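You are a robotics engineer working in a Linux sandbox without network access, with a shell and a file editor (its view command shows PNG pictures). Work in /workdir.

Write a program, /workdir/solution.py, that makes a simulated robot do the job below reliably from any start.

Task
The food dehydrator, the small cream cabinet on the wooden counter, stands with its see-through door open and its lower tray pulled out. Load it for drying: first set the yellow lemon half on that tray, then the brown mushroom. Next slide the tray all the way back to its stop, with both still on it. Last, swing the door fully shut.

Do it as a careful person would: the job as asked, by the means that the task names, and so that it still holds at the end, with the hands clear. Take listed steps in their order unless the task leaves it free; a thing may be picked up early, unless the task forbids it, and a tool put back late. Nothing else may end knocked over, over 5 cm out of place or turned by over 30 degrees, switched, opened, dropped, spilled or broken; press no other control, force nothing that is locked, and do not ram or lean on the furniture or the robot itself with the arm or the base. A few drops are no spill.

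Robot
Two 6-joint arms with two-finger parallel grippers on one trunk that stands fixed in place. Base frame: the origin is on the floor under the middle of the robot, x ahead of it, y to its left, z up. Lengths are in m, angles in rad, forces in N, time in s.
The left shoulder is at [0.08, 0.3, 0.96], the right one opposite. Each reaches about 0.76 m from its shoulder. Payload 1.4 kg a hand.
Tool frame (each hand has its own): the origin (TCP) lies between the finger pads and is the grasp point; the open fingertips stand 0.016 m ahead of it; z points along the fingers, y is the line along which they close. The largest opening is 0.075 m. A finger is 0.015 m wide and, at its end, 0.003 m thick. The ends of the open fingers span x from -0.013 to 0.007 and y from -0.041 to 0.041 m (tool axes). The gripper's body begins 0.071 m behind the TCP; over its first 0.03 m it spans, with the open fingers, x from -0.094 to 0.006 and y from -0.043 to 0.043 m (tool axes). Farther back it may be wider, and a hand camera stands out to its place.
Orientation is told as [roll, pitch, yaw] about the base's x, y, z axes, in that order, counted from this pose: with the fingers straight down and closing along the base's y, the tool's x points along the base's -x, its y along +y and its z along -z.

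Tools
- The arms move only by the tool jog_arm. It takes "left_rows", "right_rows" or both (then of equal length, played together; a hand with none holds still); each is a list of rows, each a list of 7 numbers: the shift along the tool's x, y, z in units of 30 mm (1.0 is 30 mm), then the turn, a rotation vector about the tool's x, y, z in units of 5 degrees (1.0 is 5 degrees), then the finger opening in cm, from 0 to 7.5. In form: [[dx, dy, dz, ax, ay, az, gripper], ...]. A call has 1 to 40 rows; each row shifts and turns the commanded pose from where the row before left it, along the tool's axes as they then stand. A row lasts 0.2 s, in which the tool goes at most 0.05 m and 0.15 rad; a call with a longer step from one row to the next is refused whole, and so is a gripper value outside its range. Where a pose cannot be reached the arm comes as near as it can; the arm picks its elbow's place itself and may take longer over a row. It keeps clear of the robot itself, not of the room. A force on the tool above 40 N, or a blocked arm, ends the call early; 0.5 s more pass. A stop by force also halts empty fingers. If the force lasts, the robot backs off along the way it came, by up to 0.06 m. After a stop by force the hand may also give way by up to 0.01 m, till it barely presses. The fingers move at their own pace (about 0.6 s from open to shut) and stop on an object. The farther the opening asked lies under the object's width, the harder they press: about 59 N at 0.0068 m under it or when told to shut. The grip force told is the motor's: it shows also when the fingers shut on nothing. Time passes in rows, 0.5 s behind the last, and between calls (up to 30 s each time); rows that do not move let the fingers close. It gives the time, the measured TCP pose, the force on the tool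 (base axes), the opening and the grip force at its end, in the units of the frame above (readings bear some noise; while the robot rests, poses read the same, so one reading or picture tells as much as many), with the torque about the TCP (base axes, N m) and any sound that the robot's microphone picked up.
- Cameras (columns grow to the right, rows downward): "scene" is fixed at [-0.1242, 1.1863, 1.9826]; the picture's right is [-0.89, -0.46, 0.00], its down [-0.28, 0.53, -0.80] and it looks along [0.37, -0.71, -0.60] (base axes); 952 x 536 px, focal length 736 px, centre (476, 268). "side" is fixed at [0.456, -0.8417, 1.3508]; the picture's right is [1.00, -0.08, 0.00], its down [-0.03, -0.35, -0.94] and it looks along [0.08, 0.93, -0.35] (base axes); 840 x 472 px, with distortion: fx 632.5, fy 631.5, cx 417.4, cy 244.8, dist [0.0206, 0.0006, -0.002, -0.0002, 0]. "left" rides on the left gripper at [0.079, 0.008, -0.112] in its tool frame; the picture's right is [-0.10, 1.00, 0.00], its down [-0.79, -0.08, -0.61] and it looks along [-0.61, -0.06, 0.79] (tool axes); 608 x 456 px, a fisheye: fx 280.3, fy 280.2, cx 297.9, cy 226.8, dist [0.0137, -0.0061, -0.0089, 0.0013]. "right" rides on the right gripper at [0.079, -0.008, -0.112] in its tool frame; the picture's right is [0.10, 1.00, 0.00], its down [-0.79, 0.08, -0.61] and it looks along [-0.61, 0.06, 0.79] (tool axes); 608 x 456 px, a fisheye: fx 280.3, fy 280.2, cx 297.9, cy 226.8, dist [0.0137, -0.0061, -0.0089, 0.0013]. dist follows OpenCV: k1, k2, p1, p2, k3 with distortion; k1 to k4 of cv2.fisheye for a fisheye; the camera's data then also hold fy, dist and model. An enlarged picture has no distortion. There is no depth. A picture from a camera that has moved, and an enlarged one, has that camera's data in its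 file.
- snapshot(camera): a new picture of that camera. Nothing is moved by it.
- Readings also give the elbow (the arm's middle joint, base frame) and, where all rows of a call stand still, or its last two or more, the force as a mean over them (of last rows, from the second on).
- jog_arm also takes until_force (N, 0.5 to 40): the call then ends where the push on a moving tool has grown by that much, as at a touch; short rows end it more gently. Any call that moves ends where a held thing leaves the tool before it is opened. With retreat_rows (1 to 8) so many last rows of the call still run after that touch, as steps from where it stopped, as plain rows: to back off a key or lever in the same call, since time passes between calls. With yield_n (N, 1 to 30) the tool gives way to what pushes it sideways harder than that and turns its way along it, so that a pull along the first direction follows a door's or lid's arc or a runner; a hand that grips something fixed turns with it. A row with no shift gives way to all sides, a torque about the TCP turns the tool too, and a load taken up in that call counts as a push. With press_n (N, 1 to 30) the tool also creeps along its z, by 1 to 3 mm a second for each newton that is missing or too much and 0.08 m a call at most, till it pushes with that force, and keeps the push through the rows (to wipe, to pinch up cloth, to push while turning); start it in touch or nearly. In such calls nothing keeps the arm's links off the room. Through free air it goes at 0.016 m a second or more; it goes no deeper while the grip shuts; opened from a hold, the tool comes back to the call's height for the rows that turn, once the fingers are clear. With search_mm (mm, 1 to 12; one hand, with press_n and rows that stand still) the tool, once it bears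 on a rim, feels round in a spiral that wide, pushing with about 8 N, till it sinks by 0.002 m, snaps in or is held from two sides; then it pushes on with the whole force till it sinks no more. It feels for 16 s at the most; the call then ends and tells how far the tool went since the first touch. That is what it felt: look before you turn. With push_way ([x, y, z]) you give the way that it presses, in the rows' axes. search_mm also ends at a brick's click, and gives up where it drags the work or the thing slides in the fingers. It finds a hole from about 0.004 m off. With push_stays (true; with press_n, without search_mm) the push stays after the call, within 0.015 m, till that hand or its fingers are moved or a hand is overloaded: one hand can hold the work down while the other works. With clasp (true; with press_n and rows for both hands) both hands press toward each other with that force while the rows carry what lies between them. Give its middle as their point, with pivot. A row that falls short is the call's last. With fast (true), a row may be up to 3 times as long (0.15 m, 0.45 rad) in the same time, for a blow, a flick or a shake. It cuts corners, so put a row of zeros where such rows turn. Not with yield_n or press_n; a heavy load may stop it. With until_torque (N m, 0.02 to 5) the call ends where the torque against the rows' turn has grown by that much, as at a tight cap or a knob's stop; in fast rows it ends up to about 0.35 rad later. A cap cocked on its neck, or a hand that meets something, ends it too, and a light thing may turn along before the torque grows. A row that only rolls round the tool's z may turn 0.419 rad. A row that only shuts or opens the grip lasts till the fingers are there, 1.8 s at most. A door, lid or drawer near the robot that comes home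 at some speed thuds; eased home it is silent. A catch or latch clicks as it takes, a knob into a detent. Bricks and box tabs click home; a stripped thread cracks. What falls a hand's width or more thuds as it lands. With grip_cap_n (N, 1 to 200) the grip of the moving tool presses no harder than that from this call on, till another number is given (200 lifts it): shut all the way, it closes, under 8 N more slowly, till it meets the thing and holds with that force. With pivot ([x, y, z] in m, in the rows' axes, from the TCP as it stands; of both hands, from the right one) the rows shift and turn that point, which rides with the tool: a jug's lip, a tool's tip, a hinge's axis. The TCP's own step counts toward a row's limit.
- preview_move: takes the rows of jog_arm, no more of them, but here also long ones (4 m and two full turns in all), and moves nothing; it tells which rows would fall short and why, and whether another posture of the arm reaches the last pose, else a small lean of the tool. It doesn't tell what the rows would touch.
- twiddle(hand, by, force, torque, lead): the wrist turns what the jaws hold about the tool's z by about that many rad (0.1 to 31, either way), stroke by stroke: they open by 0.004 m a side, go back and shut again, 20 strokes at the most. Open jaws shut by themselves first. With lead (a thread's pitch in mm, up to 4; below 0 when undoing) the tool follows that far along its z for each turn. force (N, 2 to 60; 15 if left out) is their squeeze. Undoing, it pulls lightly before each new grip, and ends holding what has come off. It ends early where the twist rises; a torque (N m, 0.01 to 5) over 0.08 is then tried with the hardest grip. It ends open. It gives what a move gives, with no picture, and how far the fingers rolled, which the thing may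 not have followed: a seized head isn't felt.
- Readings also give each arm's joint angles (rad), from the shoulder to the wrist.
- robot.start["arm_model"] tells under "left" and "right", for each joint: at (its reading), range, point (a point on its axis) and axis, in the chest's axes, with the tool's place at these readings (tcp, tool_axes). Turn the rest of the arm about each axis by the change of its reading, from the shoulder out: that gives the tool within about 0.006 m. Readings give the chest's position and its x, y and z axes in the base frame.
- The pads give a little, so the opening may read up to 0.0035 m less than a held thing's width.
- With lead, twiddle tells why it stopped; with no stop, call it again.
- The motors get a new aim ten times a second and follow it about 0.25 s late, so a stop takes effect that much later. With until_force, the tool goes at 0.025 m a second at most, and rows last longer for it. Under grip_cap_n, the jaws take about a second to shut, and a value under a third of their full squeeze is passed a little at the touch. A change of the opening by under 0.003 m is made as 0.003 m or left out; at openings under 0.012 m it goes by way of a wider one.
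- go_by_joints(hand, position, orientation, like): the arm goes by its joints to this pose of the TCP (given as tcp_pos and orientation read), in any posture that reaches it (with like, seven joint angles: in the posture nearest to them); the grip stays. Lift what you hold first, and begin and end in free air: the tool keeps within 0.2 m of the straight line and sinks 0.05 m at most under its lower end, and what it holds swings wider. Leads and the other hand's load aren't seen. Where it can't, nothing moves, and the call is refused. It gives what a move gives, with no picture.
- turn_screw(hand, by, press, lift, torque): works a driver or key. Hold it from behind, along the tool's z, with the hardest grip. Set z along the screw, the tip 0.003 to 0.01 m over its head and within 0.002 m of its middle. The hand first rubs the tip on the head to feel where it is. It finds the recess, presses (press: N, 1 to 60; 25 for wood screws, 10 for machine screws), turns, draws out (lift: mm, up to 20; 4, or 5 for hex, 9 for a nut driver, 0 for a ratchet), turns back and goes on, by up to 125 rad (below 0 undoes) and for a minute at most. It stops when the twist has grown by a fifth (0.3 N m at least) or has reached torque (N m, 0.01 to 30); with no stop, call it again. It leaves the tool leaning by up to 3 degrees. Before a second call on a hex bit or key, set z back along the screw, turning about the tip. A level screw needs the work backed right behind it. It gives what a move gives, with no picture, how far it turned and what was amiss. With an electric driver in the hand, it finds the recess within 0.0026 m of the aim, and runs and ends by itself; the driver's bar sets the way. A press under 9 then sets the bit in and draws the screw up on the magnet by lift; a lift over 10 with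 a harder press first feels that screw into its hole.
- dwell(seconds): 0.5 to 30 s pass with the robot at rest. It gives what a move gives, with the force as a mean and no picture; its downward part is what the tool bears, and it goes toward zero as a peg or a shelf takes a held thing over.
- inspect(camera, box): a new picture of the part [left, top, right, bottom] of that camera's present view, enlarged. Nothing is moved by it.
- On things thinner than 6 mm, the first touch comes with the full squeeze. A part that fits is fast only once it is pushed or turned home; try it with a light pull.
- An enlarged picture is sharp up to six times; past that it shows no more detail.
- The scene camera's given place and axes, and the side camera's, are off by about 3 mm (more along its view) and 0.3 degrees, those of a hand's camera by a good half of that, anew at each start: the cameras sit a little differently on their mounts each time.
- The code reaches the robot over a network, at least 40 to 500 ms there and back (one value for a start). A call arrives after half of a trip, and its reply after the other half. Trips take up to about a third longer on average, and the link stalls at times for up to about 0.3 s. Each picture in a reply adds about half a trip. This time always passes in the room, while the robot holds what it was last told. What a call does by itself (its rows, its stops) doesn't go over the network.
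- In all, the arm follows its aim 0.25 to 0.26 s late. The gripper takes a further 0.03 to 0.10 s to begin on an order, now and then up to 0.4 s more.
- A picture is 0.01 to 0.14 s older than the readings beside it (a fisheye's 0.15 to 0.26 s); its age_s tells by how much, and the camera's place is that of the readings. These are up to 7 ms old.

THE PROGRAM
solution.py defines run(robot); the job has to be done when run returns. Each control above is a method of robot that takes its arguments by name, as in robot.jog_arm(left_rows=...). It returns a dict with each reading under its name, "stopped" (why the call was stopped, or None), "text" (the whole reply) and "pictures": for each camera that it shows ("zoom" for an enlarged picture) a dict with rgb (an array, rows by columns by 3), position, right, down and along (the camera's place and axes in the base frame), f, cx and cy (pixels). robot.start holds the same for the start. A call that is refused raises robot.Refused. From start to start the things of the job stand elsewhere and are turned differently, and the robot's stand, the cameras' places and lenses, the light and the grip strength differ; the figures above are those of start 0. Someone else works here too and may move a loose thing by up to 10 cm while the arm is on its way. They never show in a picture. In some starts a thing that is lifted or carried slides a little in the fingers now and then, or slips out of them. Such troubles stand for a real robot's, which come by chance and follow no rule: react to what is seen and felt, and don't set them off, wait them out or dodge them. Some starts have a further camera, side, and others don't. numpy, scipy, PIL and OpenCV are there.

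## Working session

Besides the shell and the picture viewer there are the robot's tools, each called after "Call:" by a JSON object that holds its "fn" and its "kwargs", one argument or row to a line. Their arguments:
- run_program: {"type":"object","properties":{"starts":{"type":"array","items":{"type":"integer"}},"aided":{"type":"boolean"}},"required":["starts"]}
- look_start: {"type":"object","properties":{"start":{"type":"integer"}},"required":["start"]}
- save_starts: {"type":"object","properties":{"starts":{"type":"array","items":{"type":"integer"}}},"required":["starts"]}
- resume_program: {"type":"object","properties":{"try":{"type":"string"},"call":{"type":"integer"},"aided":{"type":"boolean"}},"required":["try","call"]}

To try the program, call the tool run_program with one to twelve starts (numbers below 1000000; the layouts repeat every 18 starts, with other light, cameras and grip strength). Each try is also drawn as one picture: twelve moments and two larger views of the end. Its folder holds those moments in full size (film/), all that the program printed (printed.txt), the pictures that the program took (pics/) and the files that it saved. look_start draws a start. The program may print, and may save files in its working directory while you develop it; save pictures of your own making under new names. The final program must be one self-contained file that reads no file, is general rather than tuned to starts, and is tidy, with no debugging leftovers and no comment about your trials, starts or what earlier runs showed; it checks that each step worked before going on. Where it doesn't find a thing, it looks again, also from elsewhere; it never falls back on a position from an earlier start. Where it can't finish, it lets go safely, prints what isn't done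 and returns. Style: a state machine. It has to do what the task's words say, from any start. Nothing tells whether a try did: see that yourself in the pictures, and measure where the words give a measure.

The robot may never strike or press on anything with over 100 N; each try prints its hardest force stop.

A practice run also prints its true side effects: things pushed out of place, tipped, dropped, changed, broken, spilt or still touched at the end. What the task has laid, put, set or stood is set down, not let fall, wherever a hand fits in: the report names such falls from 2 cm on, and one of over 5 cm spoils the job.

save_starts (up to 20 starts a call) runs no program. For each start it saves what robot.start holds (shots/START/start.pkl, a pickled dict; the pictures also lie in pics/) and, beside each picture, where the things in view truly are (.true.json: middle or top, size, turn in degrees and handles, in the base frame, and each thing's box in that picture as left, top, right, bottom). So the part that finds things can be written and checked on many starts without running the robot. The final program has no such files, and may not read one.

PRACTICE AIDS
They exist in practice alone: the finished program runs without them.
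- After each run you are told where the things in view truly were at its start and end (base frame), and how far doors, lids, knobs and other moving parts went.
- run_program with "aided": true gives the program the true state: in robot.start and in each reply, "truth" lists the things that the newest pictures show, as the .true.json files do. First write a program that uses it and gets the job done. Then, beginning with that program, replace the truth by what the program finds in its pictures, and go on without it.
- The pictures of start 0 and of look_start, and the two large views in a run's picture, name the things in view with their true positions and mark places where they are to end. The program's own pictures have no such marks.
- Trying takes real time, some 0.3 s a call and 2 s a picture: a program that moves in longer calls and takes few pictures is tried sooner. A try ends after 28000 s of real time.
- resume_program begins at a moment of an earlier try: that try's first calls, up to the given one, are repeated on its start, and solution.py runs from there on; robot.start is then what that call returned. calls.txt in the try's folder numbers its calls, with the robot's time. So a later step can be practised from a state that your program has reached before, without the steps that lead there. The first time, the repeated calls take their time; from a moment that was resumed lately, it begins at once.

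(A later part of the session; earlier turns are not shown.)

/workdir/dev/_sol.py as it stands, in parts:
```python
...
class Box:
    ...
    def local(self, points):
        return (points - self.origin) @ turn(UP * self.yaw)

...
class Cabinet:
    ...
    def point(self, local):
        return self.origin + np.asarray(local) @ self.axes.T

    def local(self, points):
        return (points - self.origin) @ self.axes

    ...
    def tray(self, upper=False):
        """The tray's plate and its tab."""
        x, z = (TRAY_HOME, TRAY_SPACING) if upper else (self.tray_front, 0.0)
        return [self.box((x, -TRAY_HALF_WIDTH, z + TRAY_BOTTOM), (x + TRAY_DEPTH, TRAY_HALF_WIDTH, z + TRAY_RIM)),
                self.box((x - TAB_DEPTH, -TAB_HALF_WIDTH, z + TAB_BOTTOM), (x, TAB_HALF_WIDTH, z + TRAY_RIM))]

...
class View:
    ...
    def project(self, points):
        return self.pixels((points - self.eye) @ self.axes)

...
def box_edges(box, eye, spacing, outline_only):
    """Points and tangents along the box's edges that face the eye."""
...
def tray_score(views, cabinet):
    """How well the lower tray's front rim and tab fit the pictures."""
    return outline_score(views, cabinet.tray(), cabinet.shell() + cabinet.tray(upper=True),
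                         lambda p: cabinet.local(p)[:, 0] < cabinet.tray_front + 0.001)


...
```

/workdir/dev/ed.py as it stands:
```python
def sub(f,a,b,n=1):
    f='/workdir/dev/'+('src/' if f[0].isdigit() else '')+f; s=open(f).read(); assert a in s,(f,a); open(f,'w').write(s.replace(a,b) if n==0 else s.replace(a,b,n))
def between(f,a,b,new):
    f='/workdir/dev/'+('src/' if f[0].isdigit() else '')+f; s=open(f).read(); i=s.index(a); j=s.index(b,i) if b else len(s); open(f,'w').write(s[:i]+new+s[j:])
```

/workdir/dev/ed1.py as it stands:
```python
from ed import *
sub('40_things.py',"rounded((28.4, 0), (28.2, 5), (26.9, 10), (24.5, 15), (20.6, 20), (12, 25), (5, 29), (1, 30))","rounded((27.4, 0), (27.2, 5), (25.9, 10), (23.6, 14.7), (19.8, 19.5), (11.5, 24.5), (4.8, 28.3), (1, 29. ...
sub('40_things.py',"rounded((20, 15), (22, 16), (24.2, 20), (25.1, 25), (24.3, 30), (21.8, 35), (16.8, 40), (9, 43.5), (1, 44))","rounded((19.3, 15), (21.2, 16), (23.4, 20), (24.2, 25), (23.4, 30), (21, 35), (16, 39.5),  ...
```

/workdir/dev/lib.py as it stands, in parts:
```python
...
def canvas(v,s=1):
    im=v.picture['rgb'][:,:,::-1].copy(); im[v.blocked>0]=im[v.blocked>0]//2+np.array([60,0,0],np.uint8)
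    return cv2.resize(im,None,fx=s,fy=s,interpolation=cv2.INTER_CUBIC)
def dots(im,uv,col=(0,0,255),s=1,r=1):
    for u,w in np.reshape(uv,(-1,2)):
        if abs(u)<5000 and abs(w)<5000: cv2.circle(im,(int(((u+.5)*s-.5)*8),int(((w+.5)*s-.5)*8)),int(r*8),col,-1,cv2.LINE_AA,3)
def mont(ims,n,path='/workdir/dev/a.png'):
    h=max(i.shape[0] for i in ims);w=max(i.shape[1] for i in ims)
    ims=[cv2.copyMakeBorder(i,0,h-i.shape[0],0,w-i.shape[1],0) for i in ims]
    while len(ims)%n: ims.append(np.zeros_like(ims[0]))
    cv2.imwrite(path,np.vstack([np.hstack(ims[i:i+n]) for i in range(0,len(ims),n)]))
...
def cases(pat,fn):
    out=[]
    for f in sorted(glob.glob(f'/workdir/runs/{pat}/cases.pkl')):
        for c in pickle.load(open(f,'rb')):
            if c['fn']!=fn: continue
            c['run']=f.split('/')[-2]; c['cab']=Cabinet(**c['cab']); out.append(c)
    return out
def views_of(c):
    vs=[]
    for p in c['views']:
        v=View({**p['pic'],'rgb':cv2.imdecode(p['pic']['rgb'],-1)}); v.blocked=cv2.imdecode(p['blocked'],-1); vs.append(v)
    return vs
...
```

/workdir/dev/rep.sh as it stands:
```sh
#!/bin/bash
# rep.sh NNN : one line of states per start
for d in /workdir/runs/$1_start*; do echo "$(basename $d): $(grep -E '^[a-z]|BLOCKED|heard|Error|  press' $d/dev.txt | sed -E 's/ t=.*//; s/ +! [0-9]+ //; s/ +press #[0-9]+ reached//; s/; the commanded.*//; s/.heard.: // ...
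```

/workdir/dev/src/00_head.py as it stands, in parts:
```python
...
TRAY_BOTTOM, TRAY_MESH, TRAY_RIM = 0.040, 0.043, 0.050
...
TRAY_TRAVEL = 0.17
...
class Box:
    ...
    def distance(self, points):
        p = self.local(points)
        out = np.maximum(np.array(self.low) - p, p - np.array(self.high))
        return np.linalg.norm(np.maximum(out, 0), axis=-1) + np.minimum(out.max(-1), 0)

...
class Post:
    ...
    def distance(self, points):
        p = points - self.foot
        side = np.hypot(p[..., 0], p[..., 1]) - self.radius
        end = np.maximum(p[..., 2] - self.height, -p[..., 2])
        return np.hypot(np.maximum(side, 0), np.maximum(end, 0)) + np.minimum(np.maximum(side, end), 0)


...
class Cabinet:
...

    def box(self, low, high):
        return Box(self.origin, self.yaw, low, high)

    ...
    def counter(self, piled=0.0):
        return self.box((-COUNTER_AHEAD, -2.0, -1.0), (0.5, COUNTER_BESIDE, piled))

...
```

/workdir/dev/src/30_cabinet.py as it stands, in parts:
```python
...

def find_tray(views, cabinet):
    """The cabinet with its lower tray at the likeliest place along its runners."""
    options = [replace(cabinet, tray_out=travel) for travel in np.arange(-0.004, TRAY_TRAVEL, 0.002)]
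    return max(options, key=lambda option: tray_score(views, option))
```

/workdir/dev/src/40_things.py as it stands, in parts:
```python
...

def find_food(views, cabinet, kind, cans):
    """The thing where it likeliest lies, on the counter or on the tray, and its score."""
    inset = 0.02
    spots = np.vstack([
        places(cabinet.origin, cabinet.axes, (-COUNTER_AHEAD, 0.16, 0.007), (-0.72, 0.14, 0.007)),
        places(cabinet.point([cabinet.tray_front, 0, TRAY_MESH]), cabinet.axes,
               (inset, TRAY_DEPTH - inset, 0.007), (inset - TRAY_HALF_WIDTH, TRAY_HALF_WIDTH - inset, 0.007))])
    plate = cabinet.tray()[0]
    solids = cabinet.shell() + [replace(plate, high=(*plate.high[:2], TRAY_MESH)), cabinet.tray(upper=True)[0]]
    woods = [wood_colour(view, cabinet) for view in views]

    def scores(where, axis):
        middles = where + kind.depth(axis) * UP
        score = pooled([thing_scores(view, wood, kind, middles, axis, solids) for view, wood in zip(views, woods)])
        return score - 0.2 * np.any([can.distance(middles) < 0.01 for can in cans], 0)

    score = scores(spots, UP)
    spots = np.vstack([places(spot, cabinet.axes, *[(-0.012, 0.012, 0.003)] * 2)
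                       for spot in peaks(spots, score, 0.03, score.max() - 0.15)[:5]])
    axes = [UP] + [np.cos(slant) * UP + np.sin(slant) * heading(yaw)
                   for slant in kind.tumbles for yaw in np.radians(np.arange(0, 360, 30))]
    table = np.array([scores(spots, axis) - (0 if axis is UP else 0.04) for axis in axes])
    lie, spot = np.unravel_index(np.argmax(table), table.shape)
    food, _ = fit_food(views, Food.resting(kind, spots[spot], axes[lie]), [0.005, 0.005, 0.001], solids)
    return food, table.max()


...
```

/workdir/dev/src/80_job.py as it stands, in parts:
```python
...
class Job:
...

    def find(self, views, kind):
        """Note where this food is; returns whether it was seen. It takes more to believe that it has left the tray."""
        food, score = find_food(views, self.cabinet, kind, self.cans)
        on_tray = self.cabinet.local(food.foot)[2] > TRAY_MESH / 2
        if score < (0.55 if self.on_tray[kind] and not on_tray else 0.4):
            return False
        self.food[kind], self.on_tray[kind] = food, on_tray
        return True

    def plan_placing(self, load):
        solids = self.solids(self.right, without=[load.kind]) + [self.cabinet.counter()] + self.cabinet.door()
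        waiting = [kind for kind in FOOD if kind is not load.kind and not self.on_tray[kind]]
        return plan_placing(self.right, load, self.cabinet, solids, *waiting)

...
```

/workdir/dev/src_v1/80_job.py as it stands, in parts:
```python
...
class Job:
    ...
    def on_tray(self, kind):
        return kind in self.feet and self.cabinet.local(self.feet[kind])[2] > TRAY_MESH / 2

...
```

```bash
cd /workdir/dev; ./rep.sh 025; sed -n '1,/^push_tray/p' ../runs/025_start135/dev.txt | grep -v -E "sight_cabinet|find_cans|find_tray|find_door" | cut -c1-150 | sed -n '18,110p'
```

```text
025_start126: locate survey approach close_in PICK survey approach close_in PICK survey push_tray  -3.9 locate survey swing_door {'click'}  6.8 check_door end 264.6 
025_start127: locate look_around locate PICK PICK survey push_tray  -4.0 locate survey swing_door check_door swing_door {'click'}  0.7 check_door end 240.1 
025_start128: locate PICK PICK survey push_tray  2.2 locate survey push_tray  2.7 locate survey swing_door {'click'}  8.8 check_door end 279.0 
025_start131: locate PICK PICK survey push_tray  6.6 locate survey swing_door {'click'}  5.7 check_door end 230.6 
025_start133: locate look_around locate PICK PICK survey push_tray  -6.6 locate survey swing_door check_door swing_door {'click'}  2.2 check_door end 237.9 
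025_start134: locate look_around locate survey approach close_in PICK PICK survey push_tray {'thud'}  1.5 locate survey swing_door check_door swing_door {'click'}  4.4 check_door end 290.5 
025_start135: locate survey approach close_in take    BLOCKED the right arm: stopped in row 10 (right hand): the held thing left the tool recover PICK survey approach close_in take carry    BLOCKED the right arm: stopped in row 4 (right hand): the held thing left the tool recover survey push_tray  -6.7 locate survey look_again locate survey look_again locate survey push_tray  -6.7 locate survey look_again locate survey look_again locate survey push_tray  -2.5 locate survey look_again locate survey look_again locate survey swing_door {'click'}  10.3 check_door end 394.1 
025_start137: locate PICK survey approach close_in PICK survey push_tray  0.0 locate survey swing_door {'click'}  15.0 check_door end 271.5 
025_start143: locate look_around locate PICK PICK survey push_tray {'thud'}  -6.1 locate survey swing_door check_door swing_door {'click'}  5.0 check_door end 253.7 
   BLOCKED the right arm: stopped in row 10 (right hand): the held thing left the tool; the commanded pose is now the measured one
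recover t=33.8 mt None
    follow #16 r at [ -77.5 -396.2   52.6] [-16.9  47.2] miss [-0.5  0.4 -2.3] F [-0.8 -0.7 -3.3] w 50.4 f 0.0
survey t=35.2 mt None
    follow #17 r at [-300.1 -260.3  170.7] [10.1 42. ] miss [-0.1 -0.3  0.7] F [ 0.  -0.5 -2.3] w 50.4 f 0.2
    find_food #19 lemon half [ -72.4 -396.5   14.7] tilt 0 score 1.02 
    find_food #19 mushroom [-189.7 -425.1   22.9] tilt 0 score 0.76 
approach t=40.3 mt None
    follow #21 r at [-116.3 -385.4   51.5] [-15.9  34.8] miss [-1.5 -1.  -2.3] F [-5.4  0.4 -1.5] w 74.9 f 0.1
close_in t=53.4 mt None grasp [-15.9  35. ] app [-37.4  10.7  38.9] merit 24
    spot_food #22 lemon half [ -73.7 -399.1   16.3] tilt 0 [-1.3 -2.6  1.6] 
    follow #23 r at [-114.8 -386.4   57.7] [-16.1  35.3] miss [1.3 0.6 2.4] F [-2.1 -0.2 -1. ] w 74.9 f 0.0
    follow #24 r at [ -96.7 -392.8   32.5] [-15.9  34.9] miss [-1.1  0.1 -1.5] F [-4.7  1.  -1. ] w 74.9 f 0.2
    follow #25 r at [ -84.4 -394.6   24.5] [-16.  35.] miss [1.7 0.9 0.2] F [-6.8  0.7 -1. ] w 74.9 f 0.0
    follow #26 r at [ -80.1 -396.4   19.5] [-15.8  35. ] miss [-1.4  1.2  3. ] F [-6.1  1.2  1.1] w 74.9 f 0.2
    spot_food #27 lemon half [ -73.7 -399.2   16.5] tilt 0 [ 0.  -0.2  0.2] 
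take t=60.5 mt None
    close_to #28 50.0 w 54.2 f 6.8
    follow #29 r at [-105.7 -391.1   44.6] [-15.9  34.1] miss [-3.1 -1.1 -6.3] F [6.1 0.4 0. ] w 54.2 f 7.9
carry t=67.4 mt None
    spot_food #30 lemon half [-101.5 -394.1   40.3] tilt 1 [-1.8  1.9 -0.8] 
    follow #31 r at [-68.3 -71.6  92.6] [30.7 52.1] miss [-1.7 -3.1 -3. ] F [-0.5  0.  -0.6] w 54.2 f 7.9
set_down t=79.7 mt None spot [-62.  -65.3  43. ] [30.8 53. ] merit 15 held [-1.6  0.3  5.8]
    spot_food #32 lemon half [-63.1 -70.7  92.3] tilt 17 [ 2.   0.6 -0.6] 
    follow #33 r at [-67.6 -68.8  82.2] [31.1 52.7] miss [ 1.   0.3 -2. ] F [7.  2.8 0.9] w 54.2 f 7.4
    follow #34 r at [-66.8 -68.6  75.5] [31.1 53.3] miss [ 1.8  0.5 -0.7] F [8.2 3.6 1.5] w 54.2 f 7.8
    follow #35 r at [-66.8 -68.2  72.9] [30.5 53.8] miss [1.8 0.9 3.7] F [7.3 3.4 1.6] w 54.2 f 7.3
    follow #36 r at [-68.3 -70.3  69.4] [30.5 53.1] miss [ 0.4 -1.2  0.3] F [1.4 0.2 1.2] w 54.2 f 7.0
    follow #38 r at [-69.5 -70.4  95.4] [30.6 52.6] miss [-0.9 -1.4 -0.8] F [-6.  -3.5 -1.5] w 70.3 f 0.1
survey t=89.2 mt None
    follow #39 r at [-301.6 -260.7  172.1] [10.4 42.1] miss [-1.6 -0.7  2.1] F [2.1 1.2 2.4] w 70.3 f 0.0
    find_food #41 lemon half [-57.3 -61.6  59. ] tilt 0 score 1.01 
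    find_food #41 mushroom [-188.  -429.3   22.8] tilt 0 score 0.67 
approach t=94.6 mt None
    follow #43 r at [-227.8 -424.5   58.9] [-6.2 57. ] miss [ 0.5  0.8 -3.1] F [0.5 1.8 1.9] w 74.9 f 0.0
close_in t=108.3 mt None grasp [-5.7 57.5] app [-38.7   3.8  38.9] merit 23
    spot_food #44 mushroom [-193.5 -428.3   27.3] tilt 0 [-5.5  1.   4.5] 
    follow #45 r at [-235.  -424.8   68.6] [-5.8 57.9] miss [-1.1 -0.5  2.2] F [3.2 0.2 0.2] w 74.9 f 0.0
    follow #46 r at [-212.  -426.3   44.1] [-5.6 57.1] miss [ 0.6  0.1 -0.9] F [-2.3  0.2  0.1] w 74.9 f 0.1
    follow #47 r at [-204.4 -426.7   32.4] [-5.6 56.9] miss [-1.5  0.6 -3. ] F [-3.6  0.4 -0.1] w 74.9 f 0.0
    follow #48 r at [-193.4 -429.4   28.3] [-5.6 57. ] miss [ 1.7 -1.3  0.8] F [-3.   0.8 -0.7] w 74.9 f 0.1
    spot_food #49 mushroom [-194.1 -428.    26. ] tilt 0 [-0.6  0.3 -1.4] 
take t=115.3 mt None
    close_to #50 44.5 w 48.3 f 2.0
    follow #51 r at [-215.6 -427.1   61.5] [-5.4 56.7] miss [ 1.  -0.   1.9] F [3.6 0.4 0.4] w 48.3 f 1.5
carry t=121.7 mt None
    spot_food #52 mushroom [-213.6 -426.7   58.1] tilt 0 [ 3.5 -0.8 -0.6] 
    ! 54 {'stopped': 'stopped in row 4 (right hand): the held thing left the tool; the commanded pose is now the measured one', 'stopped in row 4 (rig
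   BLOCKED the right arm: stopped in row 4 (right hand): the held thing left the tool; the commanded pose is now the measured one
recover t=136.3 mt None
    follow #55 r at [-116.3    7.   114.5] [20.7 59.8] miss [0.7 0.2 0.1] F [-5.2 -5.5 -2.4] w 45.1 f 0.1
survey t=137.8 mt None
    follow #56 r at [-300.1 -260.7  171.1] [ 9.9 42.5] miss [-0.1 -0.7  1.1] F [2.2 2.4 1.9] w 45.1 f 0.0
    find_food #58 lemon half [-57.7 -61.1  59.5] tilt 0 score 1.01 
    find_food #58 mushroom [-115.8    2.    66.1] tilt 45 score 0.49 
push_tray t=142.8 mt None
```

```bash
cd /workdir/dev; sed -n '/^push_tray/,$p' ../runs/025_start135/dev.txt | grep -v -E "find_cans|find_door" | cut -c1-130 | awk '/follow/{l=$0; n++; next} {if(n){print l" (x"n")"; n=0}; print}'; echo; sed -n '/^swing_door/,$p' ../runs/025_start137/dev.txt | cut -c1-130
```

```text
push_tray t=142.8 mt None
    follow #60 r at [-194.3  -68.2   43.2] [14.7 81.4] miss [-0.4 -1.2 -4.1] F [-4.  -5.4  3.3] w 5.9 f 0.0 (x1)
    sight_cabinet #61 share 0.75 shift [-3.1 -5.4 -0.8] turn [-0.   0.8  0.1]
    follow #71 r at [ -0.6 -66.   49.1] [14.7 81.5] miss [-5.5  1.   1.8] F [-14.3  -6.2   2.4] w 5.6 f 0.0 (x10)
    press #71 reached -6.7
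    follow #74 r at [-281.1 -118.5  139.2] [ 4.7 44.1] miss [-1.1  1.5 -0.8] F [-3.3 -2.4 -2.3] w 74.9 f 0.0 (x2)
locate t=192.3 mt None
survey t=192.3 mt None
    sight_cabinet #77 share 0.84 shift [1.3 1.2 1. ] turn [ 0.1 -0.3  0.5]
    find_tray #78 0 true None
    find_food #78 lemon half [101.1 -63.   57. ] tilt 0 score 0.94 
    find_food #78 mushroom [ 147.9 -168.2   22.1] tilt 0 score 0.45 
look_again t=192.3 mt None
    follow #79 r at [-298.8 -399.2  168.7] [15.2 40. ] miss [ 1.2  0.8 -1.3] F [-1.9  1.5 -3. ] w 74.9 f 0.0 (x1)
locate t=202.7 mt None
survey t=202.7 mt None
    sight_cabinet #82 share 0.81 shift [ 0.5 -1.4  1. ] turn [ 0.  -0.2 -0.5]
    find_tray #83 0 true None
    find_food #83 lemon half [  42.1 -550.5   15.6] tilt 0 score 0.21 
    find_food #83 mushroom [135.7  72.9  65.5] tilt 0 score 0.35 
look_again t=202.7 mt None
    follow #84 r at [-300.3 -259.9  170.3] [10.3 41.9] miss [-0.3  0.1  0.3] F [-1.8 -1.2 -3. ] w 74.9 f 0.0 (x1)
locate t=213.6 mt None
survey t=213.6 mt None
    sight_cabinet #87 share 0.96 shift [ 1.1 -1.2 -0.9] turn [-0.2 -0.1  0.2]
    find_tray #88 50 true None
    find_food #88 lemon half [108.6 -57.9  57.7] tilt 0 score 0.94 
    find_food #88 mushroom [76.8  4.3 66.5] tilt 81 score 0.41 
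push_tray t=213.6 mt None
    follow #90 r at [-85.9 -67.7  50.1] [15.  81.9] miss [-2.1 -0.7  2.9] F [-3.3 -2.8  1.5] w 5.6 f 0.0 (x1)
    sight_cabinet #91 share 0.68 shift [-3.7  1.7 -7.4] turn [-0.9  0.9  0.6]
    follow #99 r at [ -0.6 -65.4  45.7] [13.1 82. ] miss [-6.1  1.6 -1.6] F [-19.   -9.1   2.7] w 5.6 f 0.0 (x8)
    press #99 reached -6.7
    follow #102 r at [-279.4 -119.2  143. ] [ 5.2 44.3] miss [0.6 0.8 3. ] F [1.6 3.5 1.8] w 74.9 f 0.0 (x2)
locate t=255.8 mt None
survey t=255.8 mt None
    sight_cabinet #105 share 0.90 shift [2.  0.7 3.5] turn [ 0.6 -0.8 -0.1]
    find_tray #106 0 true None
    find_food #106 lemon half [106.4 -62.9  57.7] tilt 0 score 0.95 
    find_food #106 mushroom [ 144.5 -167.6   22.2] tilt 0 score 0.37 
look_again t=255.8 mt None
    follow #107 r at [-299.2 -400.5  166.7] [14.8 39.7] miss [ 0.8 -0.5 -3.3] F [-2.2  0.4 -2.5] w 74.9 f 0.0 (x1)
locate t=266.2 mt None
survey t=266.2 mt None
    sight_cabinet #110 share 0.82 shift [ 0.2 -0.7  0.6] turn [ 0.1 -0.2 -0.5]
    find_tray #111 0 true None
    find_food #111 lemon half [ -12.2 -536.5   14.4] tilt 155 score 0.24 
    find_food #111 mushroom [70.5  6.5 65. ] tilt 45 score 0.43 
look_again t=266.2 mt None
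    follow #112 r at [-300.7 -258.8  169.8] [10.7 41.7] miss [-0.7  1.2 -0.2] F [-1.9 -2.4 -2.1] w 74.9 f 0.1 (x1)
locate t=276.9 mt None
survey t=276.9 mt None
    sight_cabinet #115 share 0.95 shift [ 0.3 -1.  -0.5] turn [-0.1 -0.   0.1]
    find_tray #116 48 true None
    find_food #116 lemon half [106.  -59.6  58.4] tilt 0 score 0.93 
    find_food #116 mushroom [74.2  7.9 65.3] tilt 45 score 0.41 
push_tray t=276.9 mt None
    follow #119 r at [-81.7 -66.4  47.7] [15.  81.9] miss [0.2 0.6 0.4] F [-4.1 -4.   1.1] w 4.6 f 0.0 (x2)
    sight_cabinet #120 share 0.66 shift [ 2.6  1.3 -7.9] turn [-0.5  0.6  0.9]
    follow #129 r at [  3.6 -65.5  46.9] [13.5 82. ] miss [-6.1  1.5 -0.3] F [-16.4  -6.7   1.8] w 4.6 f 0.0 (x9)
    press #129 reached -2.5
    follow #132 r at [-279.8 -120.4  142.8] [ 5.5 44.4] miss [ 0.2 -0.4  2.8] F [ 0.6 -0.8 -2.5] w 74.9 f 0.2 (x2)
locate t=321.7 mt None
survey t=321.7 mt None
    sight_cabinet #135 share 0.93 shift [ 2.2 -2.8  4.1] turn [-0.1 -0.9  0.1]
    find_tray #136 0 true None
    find_food #136 lemon half [105.7 -60.   57.9] tilt 0 score 0.95 
    find_food #136 mushroom [ 149.7 -164.3   22.2] tilt 0 score 0.41 
look_again t=321.7 mt None
    follow #137 r at [-304.  -401.   169.6] [14.6 39.6] miss [-4.  -1.  -0.4] F [-2.9  1.4 -2.3] w 74.9 f 0.1 (x1)
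locate t=332.1 mt None
survey t=332.1 mt None
    sight_cabinet #140 share 0.79 shift [-0.7  0.2 -0.8] turn [ 0.3  0.3 -0.4]
    find_tray #141 0 true None
    find_food #141 lemon half [ -19.8 -535.7   14.2] tilt 155 score 0.24 
    find_food #141 mushroom [77.1  3.1 66.5] tilt 81 score 0.45 
look_again t=332.1 mt None
    follow #142 r at [-298.9 -259.3  168.8] [10.2 42.1] miss [ 1.1  0.7 -1.2] F [-2.  -1.2 -2.7] w 74.9 f 0.1 (x1)
locate t=342.3 mt None
survey t=342.3 mt None
    sight_cabinet #145 share 0.91 shift [-0.7  0.5  1.1] turn [-0.2 -0.3 -0.1]
    find_tray #146 0 true None
    find_food #146 lemon half [105.6 -59.6  58.5] tilt 0 score 0.94 
    find_food #146 mushroom [77.7  4.2 66.6] tilt 81 score 0.40 
swing_door t=342.3 mt None
    shut #147 l 15.0 w 0.0 f 0.0
    follow #148 l at [-204.9  247.7  166.8] [-54.2  67.8] miss [ 0.5 -1.  -1.4] F [-3.3 -2.7 -2.9] w 0.0 f 0.0 (x1)
    sight_cabinet #149 share 0.91 shift [ -5.5   4.4 -11.1] turn [1.8 1.9 0.6]
    follow #151 l at [-49.5 -60.8 171.1] [-26.   68.2] miss [0.1 2.3 2.9] F [-6.3  2.7 -2.7] w 0.0 f 0.0 (x1)
    ! 152 {'heard': 'click'}
    follow #163 l at [-18.8 -66.5 169.3] [-26.6  67.5] miss [-3.5 -1.4  1.1] F [-8.6  3.2 -3.5] w 0.0 f 0.0 (x12)
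    press #163 reached 10.3
    follow #165 l at [-340.9  220.1  174.6] [-19.6  45.8] miss [-0.9  0.1  4.6] F [ 0.3 -1.5 -0.2] w 0.0 f 0.1 (x2)
check_door t=394.1 mt None
    sight_cabinet #166 share 0.81 shift [ 3.1  2.1 -0.9] turn [ 0.4 -0.7 -0.3]
    sight_cabinet #167 share 0.86 shift [-0.3 -0.1 -0.2] turn [-0.1 -0.1  0.1]
end 394.1

swing_door t=218.7 mt None
    shut #96 l 15.0 w 0.0 f 38.7
    follow #97 l at [-182.9  239.6  162.3] [-65.2  79.7] miss [ 1.   0.  -2.5] F [-3.8 -1.7 -1.1] w 0.0 f 38.9
    sight_cabinet #98 share 0.86 shift [-19.1   6.4  10.4] turn [ 0.4 -2.   1.3]
    follow #99 l at [-47.5 -38.2 170. ] [-32.2  80.6] miss [-1.4  1.4  5.2] F [-2.4  1.5  1.2] w 0.0 f 39.2
    follow #100 l at [-34.  -40.5 168.8] [-31.4  80.4] miss [-1.1  0.9  4. ] F [-6.8  2.9 -1. ] w 0.0 f 39.0
    follow #101 l at [-31.9 -41.6 168.5] [-31.6  80.3] miss [-0.8 -0.2  3.7] F [-9.4  5.1 -3.1] w 0.0 f 38.7
    ! 102 {'heard': 'click'}
    follow #102 l at [-30.  -41.6 169.6] [-31.5  80.3] miss [-0.7 -0.1  4.8] F [-5.3  3.8 -2. ] w 0.0 f 38.4
    follow #103 l at [-28.4 -41.5 170.1] [-31.5  80.4] miss [-0.9 -0.1  5.2] F [-7.6  3.7 -1.8] w 0.0 f 38.6
    follow #104 l at [-26.6 -41.3 169.6] [-31.7  80.5] miss [-0.9  0.1  4.8] F [-3.   0.7 -0.1] w 0.0 f 38.5
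    follow #105 l at [-24.4 -41.2 169.1] [-31.8  80.6] miss [-0.5  0.3  4.2] F [-6.4  3.4 -1.7] w 0.0 f 38.7
    follow #106 l at [-22.2 -41.5 169. ] [-31.7  80.6] miss [-0.1 -0.   4.2] F [-6.1  3.5 -1.2] w 0.0 f 38.4
    follow #107 l at [-20.7 -41.3 170. ] [-31.8  80.7] miss [-0.4  0.1  5.1] F [-3.6  1.4  0.1] w 0.0 f 38.3
    follow #108 l at [-18.6 -41.5 169.6] [-31.7  80.6] miss [-0.1 -0.1  4.8] F [-7.   3.7 -1.3] w 0.0 f 38.6
    follow #109 l at [-16.5 -41.8 170.1] [-31.7  80.6] miss [ 0.2 -0.3  5.2] F [-7.6  2.8 -1.5] w 0.0 f 38.3
    follow #110 l at [-15.3 -41.4 170.6] [-31.7  80.6] miss [-0.4  0.   5.8] F [-6.8  3.2 -1.3] w 0.0 f 38.7
    follow #111 l at [-13.7 -41.1 170. ] [-31.8  80.6] miss [-0.6  0.3  5.2] F [-6.7  3.8 -1.3] w 0.0 f 38.3
    follow #112 l at [-11.9 -41.  170.5] [-31.8  80.7] miss [-0.6  0.4  5.6] F [-11.1   5.3  -2.6] w 0.0 f 38.9
    press #112 reached 15.0
    follow #113 l at [-65.8 -41.1 166.6] [-31.4  80.3] miss [1.1 0.3 1.8] F [ 5.8 -2.8  0.7] w 0.0 f 38.7
    follow #114 l at [-342.9  220.5  171.7] [-19.9  45.9] miss [-2.9  0.5  1.7] F [ 1.1 -2.3  1.3] w 0.0 f 38.3
check_door t=271.5 mt None
    sight_cabinet #115 share 0.77 shift [ 6.7 -4.   5.7] turn [-1.6 -2.3  0.4]
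    sight_cabinet #116 share 0.78 shift [-1. -0.  0.] turn [-0.1  0.1 -0.1]
    find_door #117 0.0 true None
end 271.5
```

```bash
cd /workdir/dev; cat > t_tray2.py <<'EOF'
from lib import *
C=cases('025_start135','find_tray'); ims=[]
for c in C:
    if c['n'] in (78,88):
        vs=views_of(c); T=np.arange(-0.004,0.1,0.004)
        for v in vs:
            print(c['n'],v.model,np.round([tray_score([v],replace(c['cab'],tray_out=t)) for t in T],2))
            im=canvas(v)
            for t,col in((0,(0,255,0)),(0.05,(0,0,255))):
                cab=replace(c['cab'],tray_out=t)
                for b in cab.tray():
                    p,_=box_edges(b,v.eye,0.008,True); p=p[cab.local(p)[:,0]<cab.tray_front+.001]; dots(im,v.project(p),col)
            dots(im,v.project(c['cab'].point([0.148,-0.168,0.022])),(255,0,255),r=3)
            ims.append(im)
mont(ims,2)
EOF
python t_tray2.py
```

```text
78 fisheye [0.71 0.72 0.71 0.66 0.64 0.57 0.52 0.47 0.43 0.43 0.44 0.44 0.46 0.48 0.48 0.48 0.53 0.55 0.57 0.56 0.54 0.51 0.47 0.47 0.52 0.53]
78 None [0.4  0.52 0.34 0.3  0.3  0.29 0.25 0.31 0.28 0.33 0.27 0.27 0.29 0.44 0.42 0.32 0.2  0.18 0.15 0.16 0.14 0.14 0.13 0.12 0.12 0.19]
88 fisheye [0.51 0.52 0.52 0.51 0.49 0.45 0.45 0.47 0.5  0.53 0.56 0.58 0.58 0.58 0.59 0.59 0.58 0.55 0.52 0.5  0.49 0.51 0.52 0.52 0.51 0.48]
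88 None [0.39 0.5  0.36 0.3  0.29 0.29 0.28 0.34 0.31 0.34 0.25 0.27 0.29 0.44 0.41 0.32 0.21 0.18 0.15 0.15 0.14 0.12 0.14 0.12 0.12 0.19]
```

View /workdir/dev/a.png

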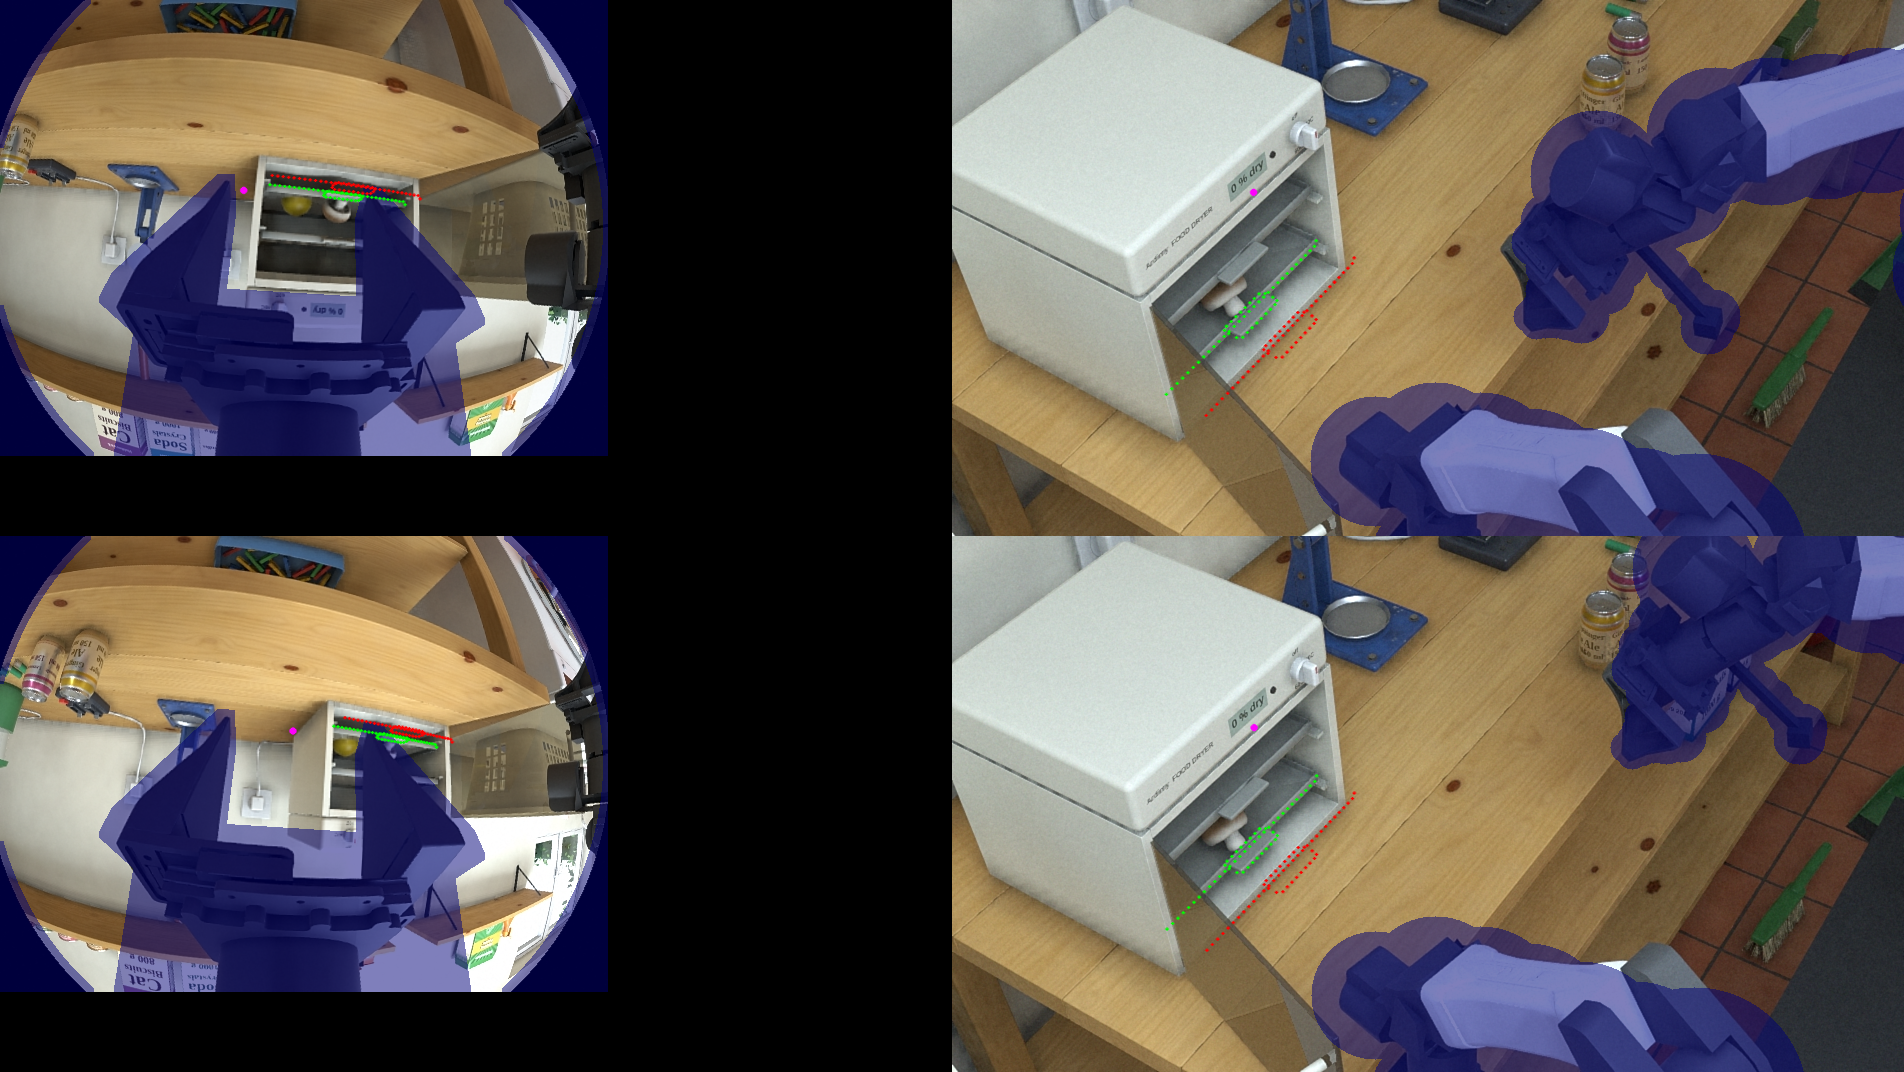

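```bash
cd /workdir/dev; cat > t_tray3.py <<'EOF'
from lib import *
T=np.arange(-0.004,0.17,0.002)
for pat in ('025_start*','023_start11[378]','023_start12*'):
  for f in sorted(glob.glob(f'/workdir/runs/{pat}/cases.pkl')):
    out=[]
    for c in cases(f.split('/')[-2],'find_tray'):
        vs=views_of(c)[:2]; true=0.16 if c['cab'].tray_out>0.1 else 0
        s=np.array([tray_score(vs,replace(c['cab'],tray_out=t)) for t in T]); near=np.abs(T-true)<0.02
        out.append(f"{1000*c['cab'].tray_out:.0f}>{1000*T[near][s[near].argmax()]:.0f}:{s[near].max()-s[~near].max():+.2f}")
    print(f.split('/')[-2],' '.join(out))
EOF
python t_tray3.py
```

```text
025_start126 161>160:+0.45 160>160:+0.47 160>160:+0.41 160>160:+0.41 160>160:+0.39 -0>0:+0.09
025_start127 160>160:+0.50 160>160:+0.44 160>160:+0.40 -1>0:+0.17
025_start128 158>160:+0.21 160>160:+0.16 160>160:+0.15 7>4:+0.13 1>-2:+0.12
025_start131 161>160:+0.47 160>160:+0.46 160>160:+0.43 -7>0:+0.11
025_start133 162>160:+0.47 160>160:+0.49 160>160:+0.45 -1>-2:+0.14
025_start134 162>162:+0.48 162>154:+0.45 154>150:+0.42 150>150:+0.41 2>0:+0.12
025_start135 160>160:+0.40 160>160:+0.40 160>160:+0.39 160>160:+0.28 0>0:+0.16 -7>0:+0.05 -7>0:-0.01 0>0:+0.12 0>0:+0.06 -7>0:-0.01 0>0:+0.10 -7>0:+0.02 0>0:+0.01
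025_start137 161>160:+0.46 160>160:+0.44 160>160:+0.43 160>156:+0.40 0>0:+0.13
025_start143 162>162:+0.49 162>162:+0.47 162>160:+0.44 -4>0:+0.11
023_start113 161>160:+0.47 160>160:+0.49 160>160:+0.48 160>160:+0.36 160>160:+0.37 1>0:+0.08
023_start117 161>160:+0.44 160>160:+0.37 160>160:+0.35 0>0:+0.11
023_start118 161>162:+0.29 162>162:+0.27 162>162:+0.26 2>2:+0.10
023_start120 160>160:+0.49 160>160:+0.43 160>160:+0.40 -4>0:+0.10
023_start121 162>162:+0.50 160>162:+0.42 160>162:+0.40 -1>0:+0.11
023_start122 160>160:+0.45 162>160:+0.40 162>160:+0.39 162>160:+0.38 -3>0:+0.08
023_start123 159>160:+0.43 160>160:+0.40 160>160:+0.37 -1>-2:+0.09
023_start124 160>160:+0.46 160>160:+0.45 160>160:+0.40 160>160:+0.39 0>-2:+0.13
023_start125 163>162:+0.50 160>162:+0.50 160>162:+0.48 -3>-2:+0.18 -3>-2:+0.05 -3>-2:+0.04
```

```bash
cd /workdir/dev; python - <<'EOF'
from ed import *
between('30_cabinet.py','def find_tray(',None,'''def find_tray(views, cabinet):
    """The cabinet with its lower tray at the likeliest place along its runners; near its last one, in doubt."""
    options = [replace(cabinet, tray_out=travel) for travel in np.arange(-0.004, TRAY_TRAVEL, 0.002)]
    return max(options, key=lambda option: (tray_score(views, option)
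                                            - 0.08 * (abs(option.tray_out - cabinet.tray_out) > 0.02)))
''')
sub('40_things.py','''def find_food(views, cabinet, kind, cans):
    """The thing where it likeliest lies, on the counter or on the tray, and its score."""''','''def find_food(views, cabinet, kind, cans, loaded):
    """The thing where it likeliest lies, on the counter or on the tray, and its score.

    Once it has been `loaded`, it takes more to believe that it lies on the counter.
    """''')
sub('40_things.py',"""        return score - 0.2 * np.any([can.distance(middles) < 0.01 for can in cans], 0)
""","""        in_can = np.any([can.distance(middles) < 0.01 for can in cans], 0)
        return score - 0.2 * in_can - 0.15 * loaded * ~cabinet.at_tray_height(where)
""")
sub('00_head.py',"""    def box(self, low, high):""","""    def at_tray_height(self, points):
        return self.local(points)[..., 2] > TRAY_MESH / 2

    def box(self, low, high):""")
between('80_job.py','    def find(self, views, kind):','    def plan_placing','''    def find(self, views, kind):
        """Note where this food is; returns whether it was seen."""
        food, score = find_food(views, self.cabinet, kind, self.cans, self.on_tray[kind])
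        if score < 0.4:
            return False
        self.food[kind], self.on_tray[kind] = food, self.cabinet.at_tray_height(food.foot)
        return True

''')
EOF
sed -n '1,/^push_tray/p' ../runs/025_start134/dev.txt | grep -v -E "sight_cabinet|find_cans|find_door" | cut -c1-140 | sed -n '5,50p'; grep -n "on_tray" src/80_job.py
```

```text
    follow #2 r at [ 332.6 -242.2 1119.8] [14.6 41.4] miss [ 2.5 -2.3 -0.3] F [ 2.1 -0.7  3.3] w 75.0 f 0.0
locate t=5.3 mt None
survey t=5.3 mt None
    follow #6 r at [-280.8 -118.3  136.1] [ 5.4 43.3] miss [-0.8  1.7 -3.9] F [-3.8 -3.5 -2.1] w 75.0 f 0.1
    find_tray #8 162 true None
    find_food #8 lemon half [-139.9  -63.6   14.5] tilt 0 score 0.97 
    find_food #8 mushroom [-189.2 -277.2   23.7] tilt 0 score 0.82 
approach t=13.6 mt None
    follow #10 r at [-186.   -70.5   51.6] [ 7.3 57.4] miss [ 0.  -0.7  0.5] F [-4.5 -2.6  0.7] w 71.0 f 0.1
close_in t=27.1 mt None grasp [ 7.6 57.5] app [-38.6  -5.1  38.9] merit 5
    spot_food #11 lemon half [-141.1  -64.1   12.5] tilt 0 [-1.2 -0.5 -2. ] 
    follow #12 r at [-185.5  -69.9   48.4] [ 7.6 57.6] miss [ 1.6  0.3 -0.7] F [ 4.6  1.6 -0.4] w 71.0 f 0.0
    follow #13 r at [-168.1  -67.2   29. ] [ 7.8 57.7] miss [-2.1  0.2  1.3] F [-4.3 -2.2 -0.1] w 71.0 f 0.1
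    follow #14 r at [-158.9  -66.7   20.6] [ 7.9 57.6] miss [-2.6 -0.6  2.7] F [-7.2 -2.7 -1. ] w 71.0 f 0.0
    follow #15 r at [-150.5  -64.4   12.6] [ 8.  57.7] miss [-1.9  0.7  2.4] F [-4.6 -0.6  0.2] w 71.0 f 0.2
    spot_food #16 lemon half None  
    follow #17 r at [-186.8  -71.    50.7] [ 7.6 57.9] miss [ 0.4 -0.8  1.6] F [ 4.5  1.4 -0.4] w 71.0 f 0.2
survey t=37.1 mt None
    follow #18 r at [-280.1 -121.3  141.1] [ 4.9 44.4] miss [-0.1 -1.3  1.1] F [ 0.4  1.3 -0.8] w 71.0 f 0.1
    find_tray #20 154 true None
    find_food #20 lemon half [-140.   -62.7   14.2] tilt 0 score 0.96 
    find_food #20 mushroom [-188.4 -274.1   21.3] tilt 0 score 0.78 
approach t=41.7 mt None
    follow #22 r at [-186.3  -75.    49.9] [14.9 54.6] miss [-1.7 -0.2 -1.2] F [-3.5 -1.9 -0.4] w 71.0 f 0.0
close_in t=54.6 mt None grasp [15.2 55. ] app [-37.5 -10.2  38.9] merit 8
    spot_food #23 lemon half [-139.5  -65.5   13.5] tilt 0 [ 0.5 -2.8 -0.7] 
    follow #24 r at [-183.4  -76.9   50.2] [15.6 55.2] miss [ 0.7  0.7 -0.2] F [2.1 2.1 0.8] w 71.0 f 0.2
    follow #25 r at [-164.6  -72.1   30.1] [15.1 55.2] miss [-1.1 -0.1  1.1] F [-4.8 -1.  -2. ] w 71.0 f 0.1
    follow #26 r at [-154.3  -70.7   20.5] [15.  55.2] miss [-0.2 -1.3  1.2] F [-7.3 -2.4 -0.4] w 71.0 f 0.2
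    follow #27 r at [-148.7  -69.    15.4] [14.9 54.9] miss [-2.1 -1.5  3.9] F [-9.2 -4.   0.8] w 71.0 f 0.4
    spot_food #28 lemon half [-136.6  -64.7   12.5] tilt 0 [ 2.9  0.8 -1. ] 
    follow #29 r at [-159.2  -71.1   21.9] [14.6 54.4] miss [-1.8 -0.7 -2.7] F [6.5 2.5 0.8] w 71.0 f 0.1
    follow #30 r at [-149.8  -67.7   20.9] [15.2 55.6] miss [0.1 0.6 4. ] F [-4.5 -1.7  0.4] w 71.0 f 0.1
    follow #31 r at [-148.  -67.   13.] [15.3 55.4] miss [-1.5  0.4 -0.4] F [4.6 1.6 2.3] w 71.0 f 0.1
    follow #32 r at [-147.6  -67.3   12.5] [15.4 55.1] miss [-3.9 -0.6  2. ] F [-8.9 -2.2  1. ] w 71.0 f 0.2
    spot_food #33 lemon half [-136.2  -64.8   12.6] tilt 0 [ 0.4 -0.1  0.1] 
take t=67.9 mt None
    close_to #34 50.0 w 53.5 f 6.1
    follow #35 r at [-170.6  -73.8   42.3] [15.8 55. ] miss [-0.5 -0.4 -1.5] F [ 6.5  2.7 -0.8] w 53.5 f 7.1
carry t=79.0 mt None
    spot_food #36 lemon half [-162.1  -74.5   39.6] tilt 0 [-3.8 -1.3 -2.3] 
    follow #37 r at [-65.6  26.   90.6] [27.6 63.9] miss [-2.2  0.8 -0.1] F [-5.7 -3.4 -1.5] w 53.5 f 7.1
set_down t=90.9 mt None spot [-56.  28.  43.] [27.  64.1] merit 21 held [-2.5 -0.9  7.5]
    spot_food #38 lemon half [-58.8  28.7  89.7] tilt 8 [ 0.3 -0.1  0.1] 
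    follow #39 r at [-63.3  25.9  78.9] [26.9 64.3] miss [0.4 0.6 0.3] F [ 0.5 -0.6  1. ] w 53.5 f 6.8
    follow #40 r at [-63.2  23.1  72.1] [26.9 63.9] miss [ 0.5 -2.2  1.4] F [3.1 2.  0.6] w 53.5 f 7.1
26:        self.on_tray = dict.fromkeys(FOOD, False)
95:        food, score = find_food(views, self.cabinet, kind, self.cans, self.on_tray[kind])
98:        self.food[kind], self.on_tray[kind] = food, self.cabinet.at_tray_height(food.foot)
103:        waiting = [kind for kind in FOOD if kind is not load.kind and not self.on_tray[kind]]
162:        self.kind = next((kind for kind in FOOD if not self.on_tray[kind]), None)
248:        self.on_tray[self.kind] = True
340:        steps = {f"{kind.name} on the tray": self.on_tray[kind] for kind in FOOD}
```

```bash
cd /workdir/dev; cat t_grasp.py; cat t_swing.py | head -30
```

```text
from lib import *
class R: pass
def ang(R): return np.degrees([np.arctan2(R[1,2],R[0,2]),np.arccos(-R[2,2])]).round()
for s in list(range(18))+[-1]:
    st,th=load(abs(s)); T=true_cab(th); r=R(); r.start=st; rd=dict(st); arm=Arm(r,'right',rd)
    cans=[Post(np.array(th[n]['centre'][:2]+[.9]),CAN_RADIUS,CAN_HEIGHT) for n in th if ' can' in n]
    fixed=T.shell()+T.tray(True)+[T.dial()]+T.off_limits()+cans+T.tray()+T.door()
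    F={k:Food.resting(k,np.array(th[k.name]['centre'][:2]+[.9])) for k in FOOD}
    if s<0: F[LEMON]=Food.resting(LEMON,T.point([-.108,-.243,0]))
    out=f'{s}'
    for k in FOOD:
        tried=[]; out+=f' {k.name[:3]} {(T.local(F[k].foot)[:2]*1000).round()}'
        for i in range(1 if s>=0 else 4):
            g=max(plan_grasps(arm,F[k],T.counter(),fixed+([F[MUSHROOM].bulk()] if k is LEMON else []),tried),key=lambda g:g.worth); tried.append(g.axes)
            out+=f' {ang(g.axes)} p{g.pad[2]*1000:.0f} m{g.merit*1000:.0f} w{g.worth*1000:.0f}'
    print(out)
from lib import *
class R: pass
def report(T,arms,cans,tag):
    fixed=T.shell()+T.tray(True)+[T.dial(),T.counter()]+T.off_limits()+cans
    C=replace(T,tray_out=0); out=tag; t=time.time()
    for i in range(4):
        W=[plan_swing(a,C,fixed) for a in arms]; w=max(W,key=lambda w:w.merit)
        if len(w.poses)<2: out+=' | NONE'; break
        q=C.local(w.poses[-1][0])
        out+=f' | {w.arm.hand[0]} to {np.degrees(w.end_angle):.0f} m{w.merit+.2*w.end_angle:.3f} r{np.linalg.norm((q-HINGE)[:2]):.2f} z{q[2]:.2f} t{np.degrees(np.arccos(-w.poses[-1][1][2,2])):.0f}'
        C=replace(C,door_angle=w.end_angle)
        if w.end_angle==0: break
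    print(out,f'{time.time()-t:.1f}s')
for s in map(int,sys.argv[1].split(',')):
    st,th=load(s); T=true_cab(th); r=R(); r.start=st; rd=dict(st); arms=[Arm(r,h,rd) for h in('right','left')]
    cans=[Post(np.array(th[n]['centre'][:2]+[.9]),CAN_RADIUS,CAN_HEIGHT) for n in th if ' can' in n]
    for d in eval(sys.argv[2]):
        report(replace(T,origin=T.origin+np.array(d)/1000),arms,cans,f'{s} {(T.origin*1000).round()[:2]} {d}')
```

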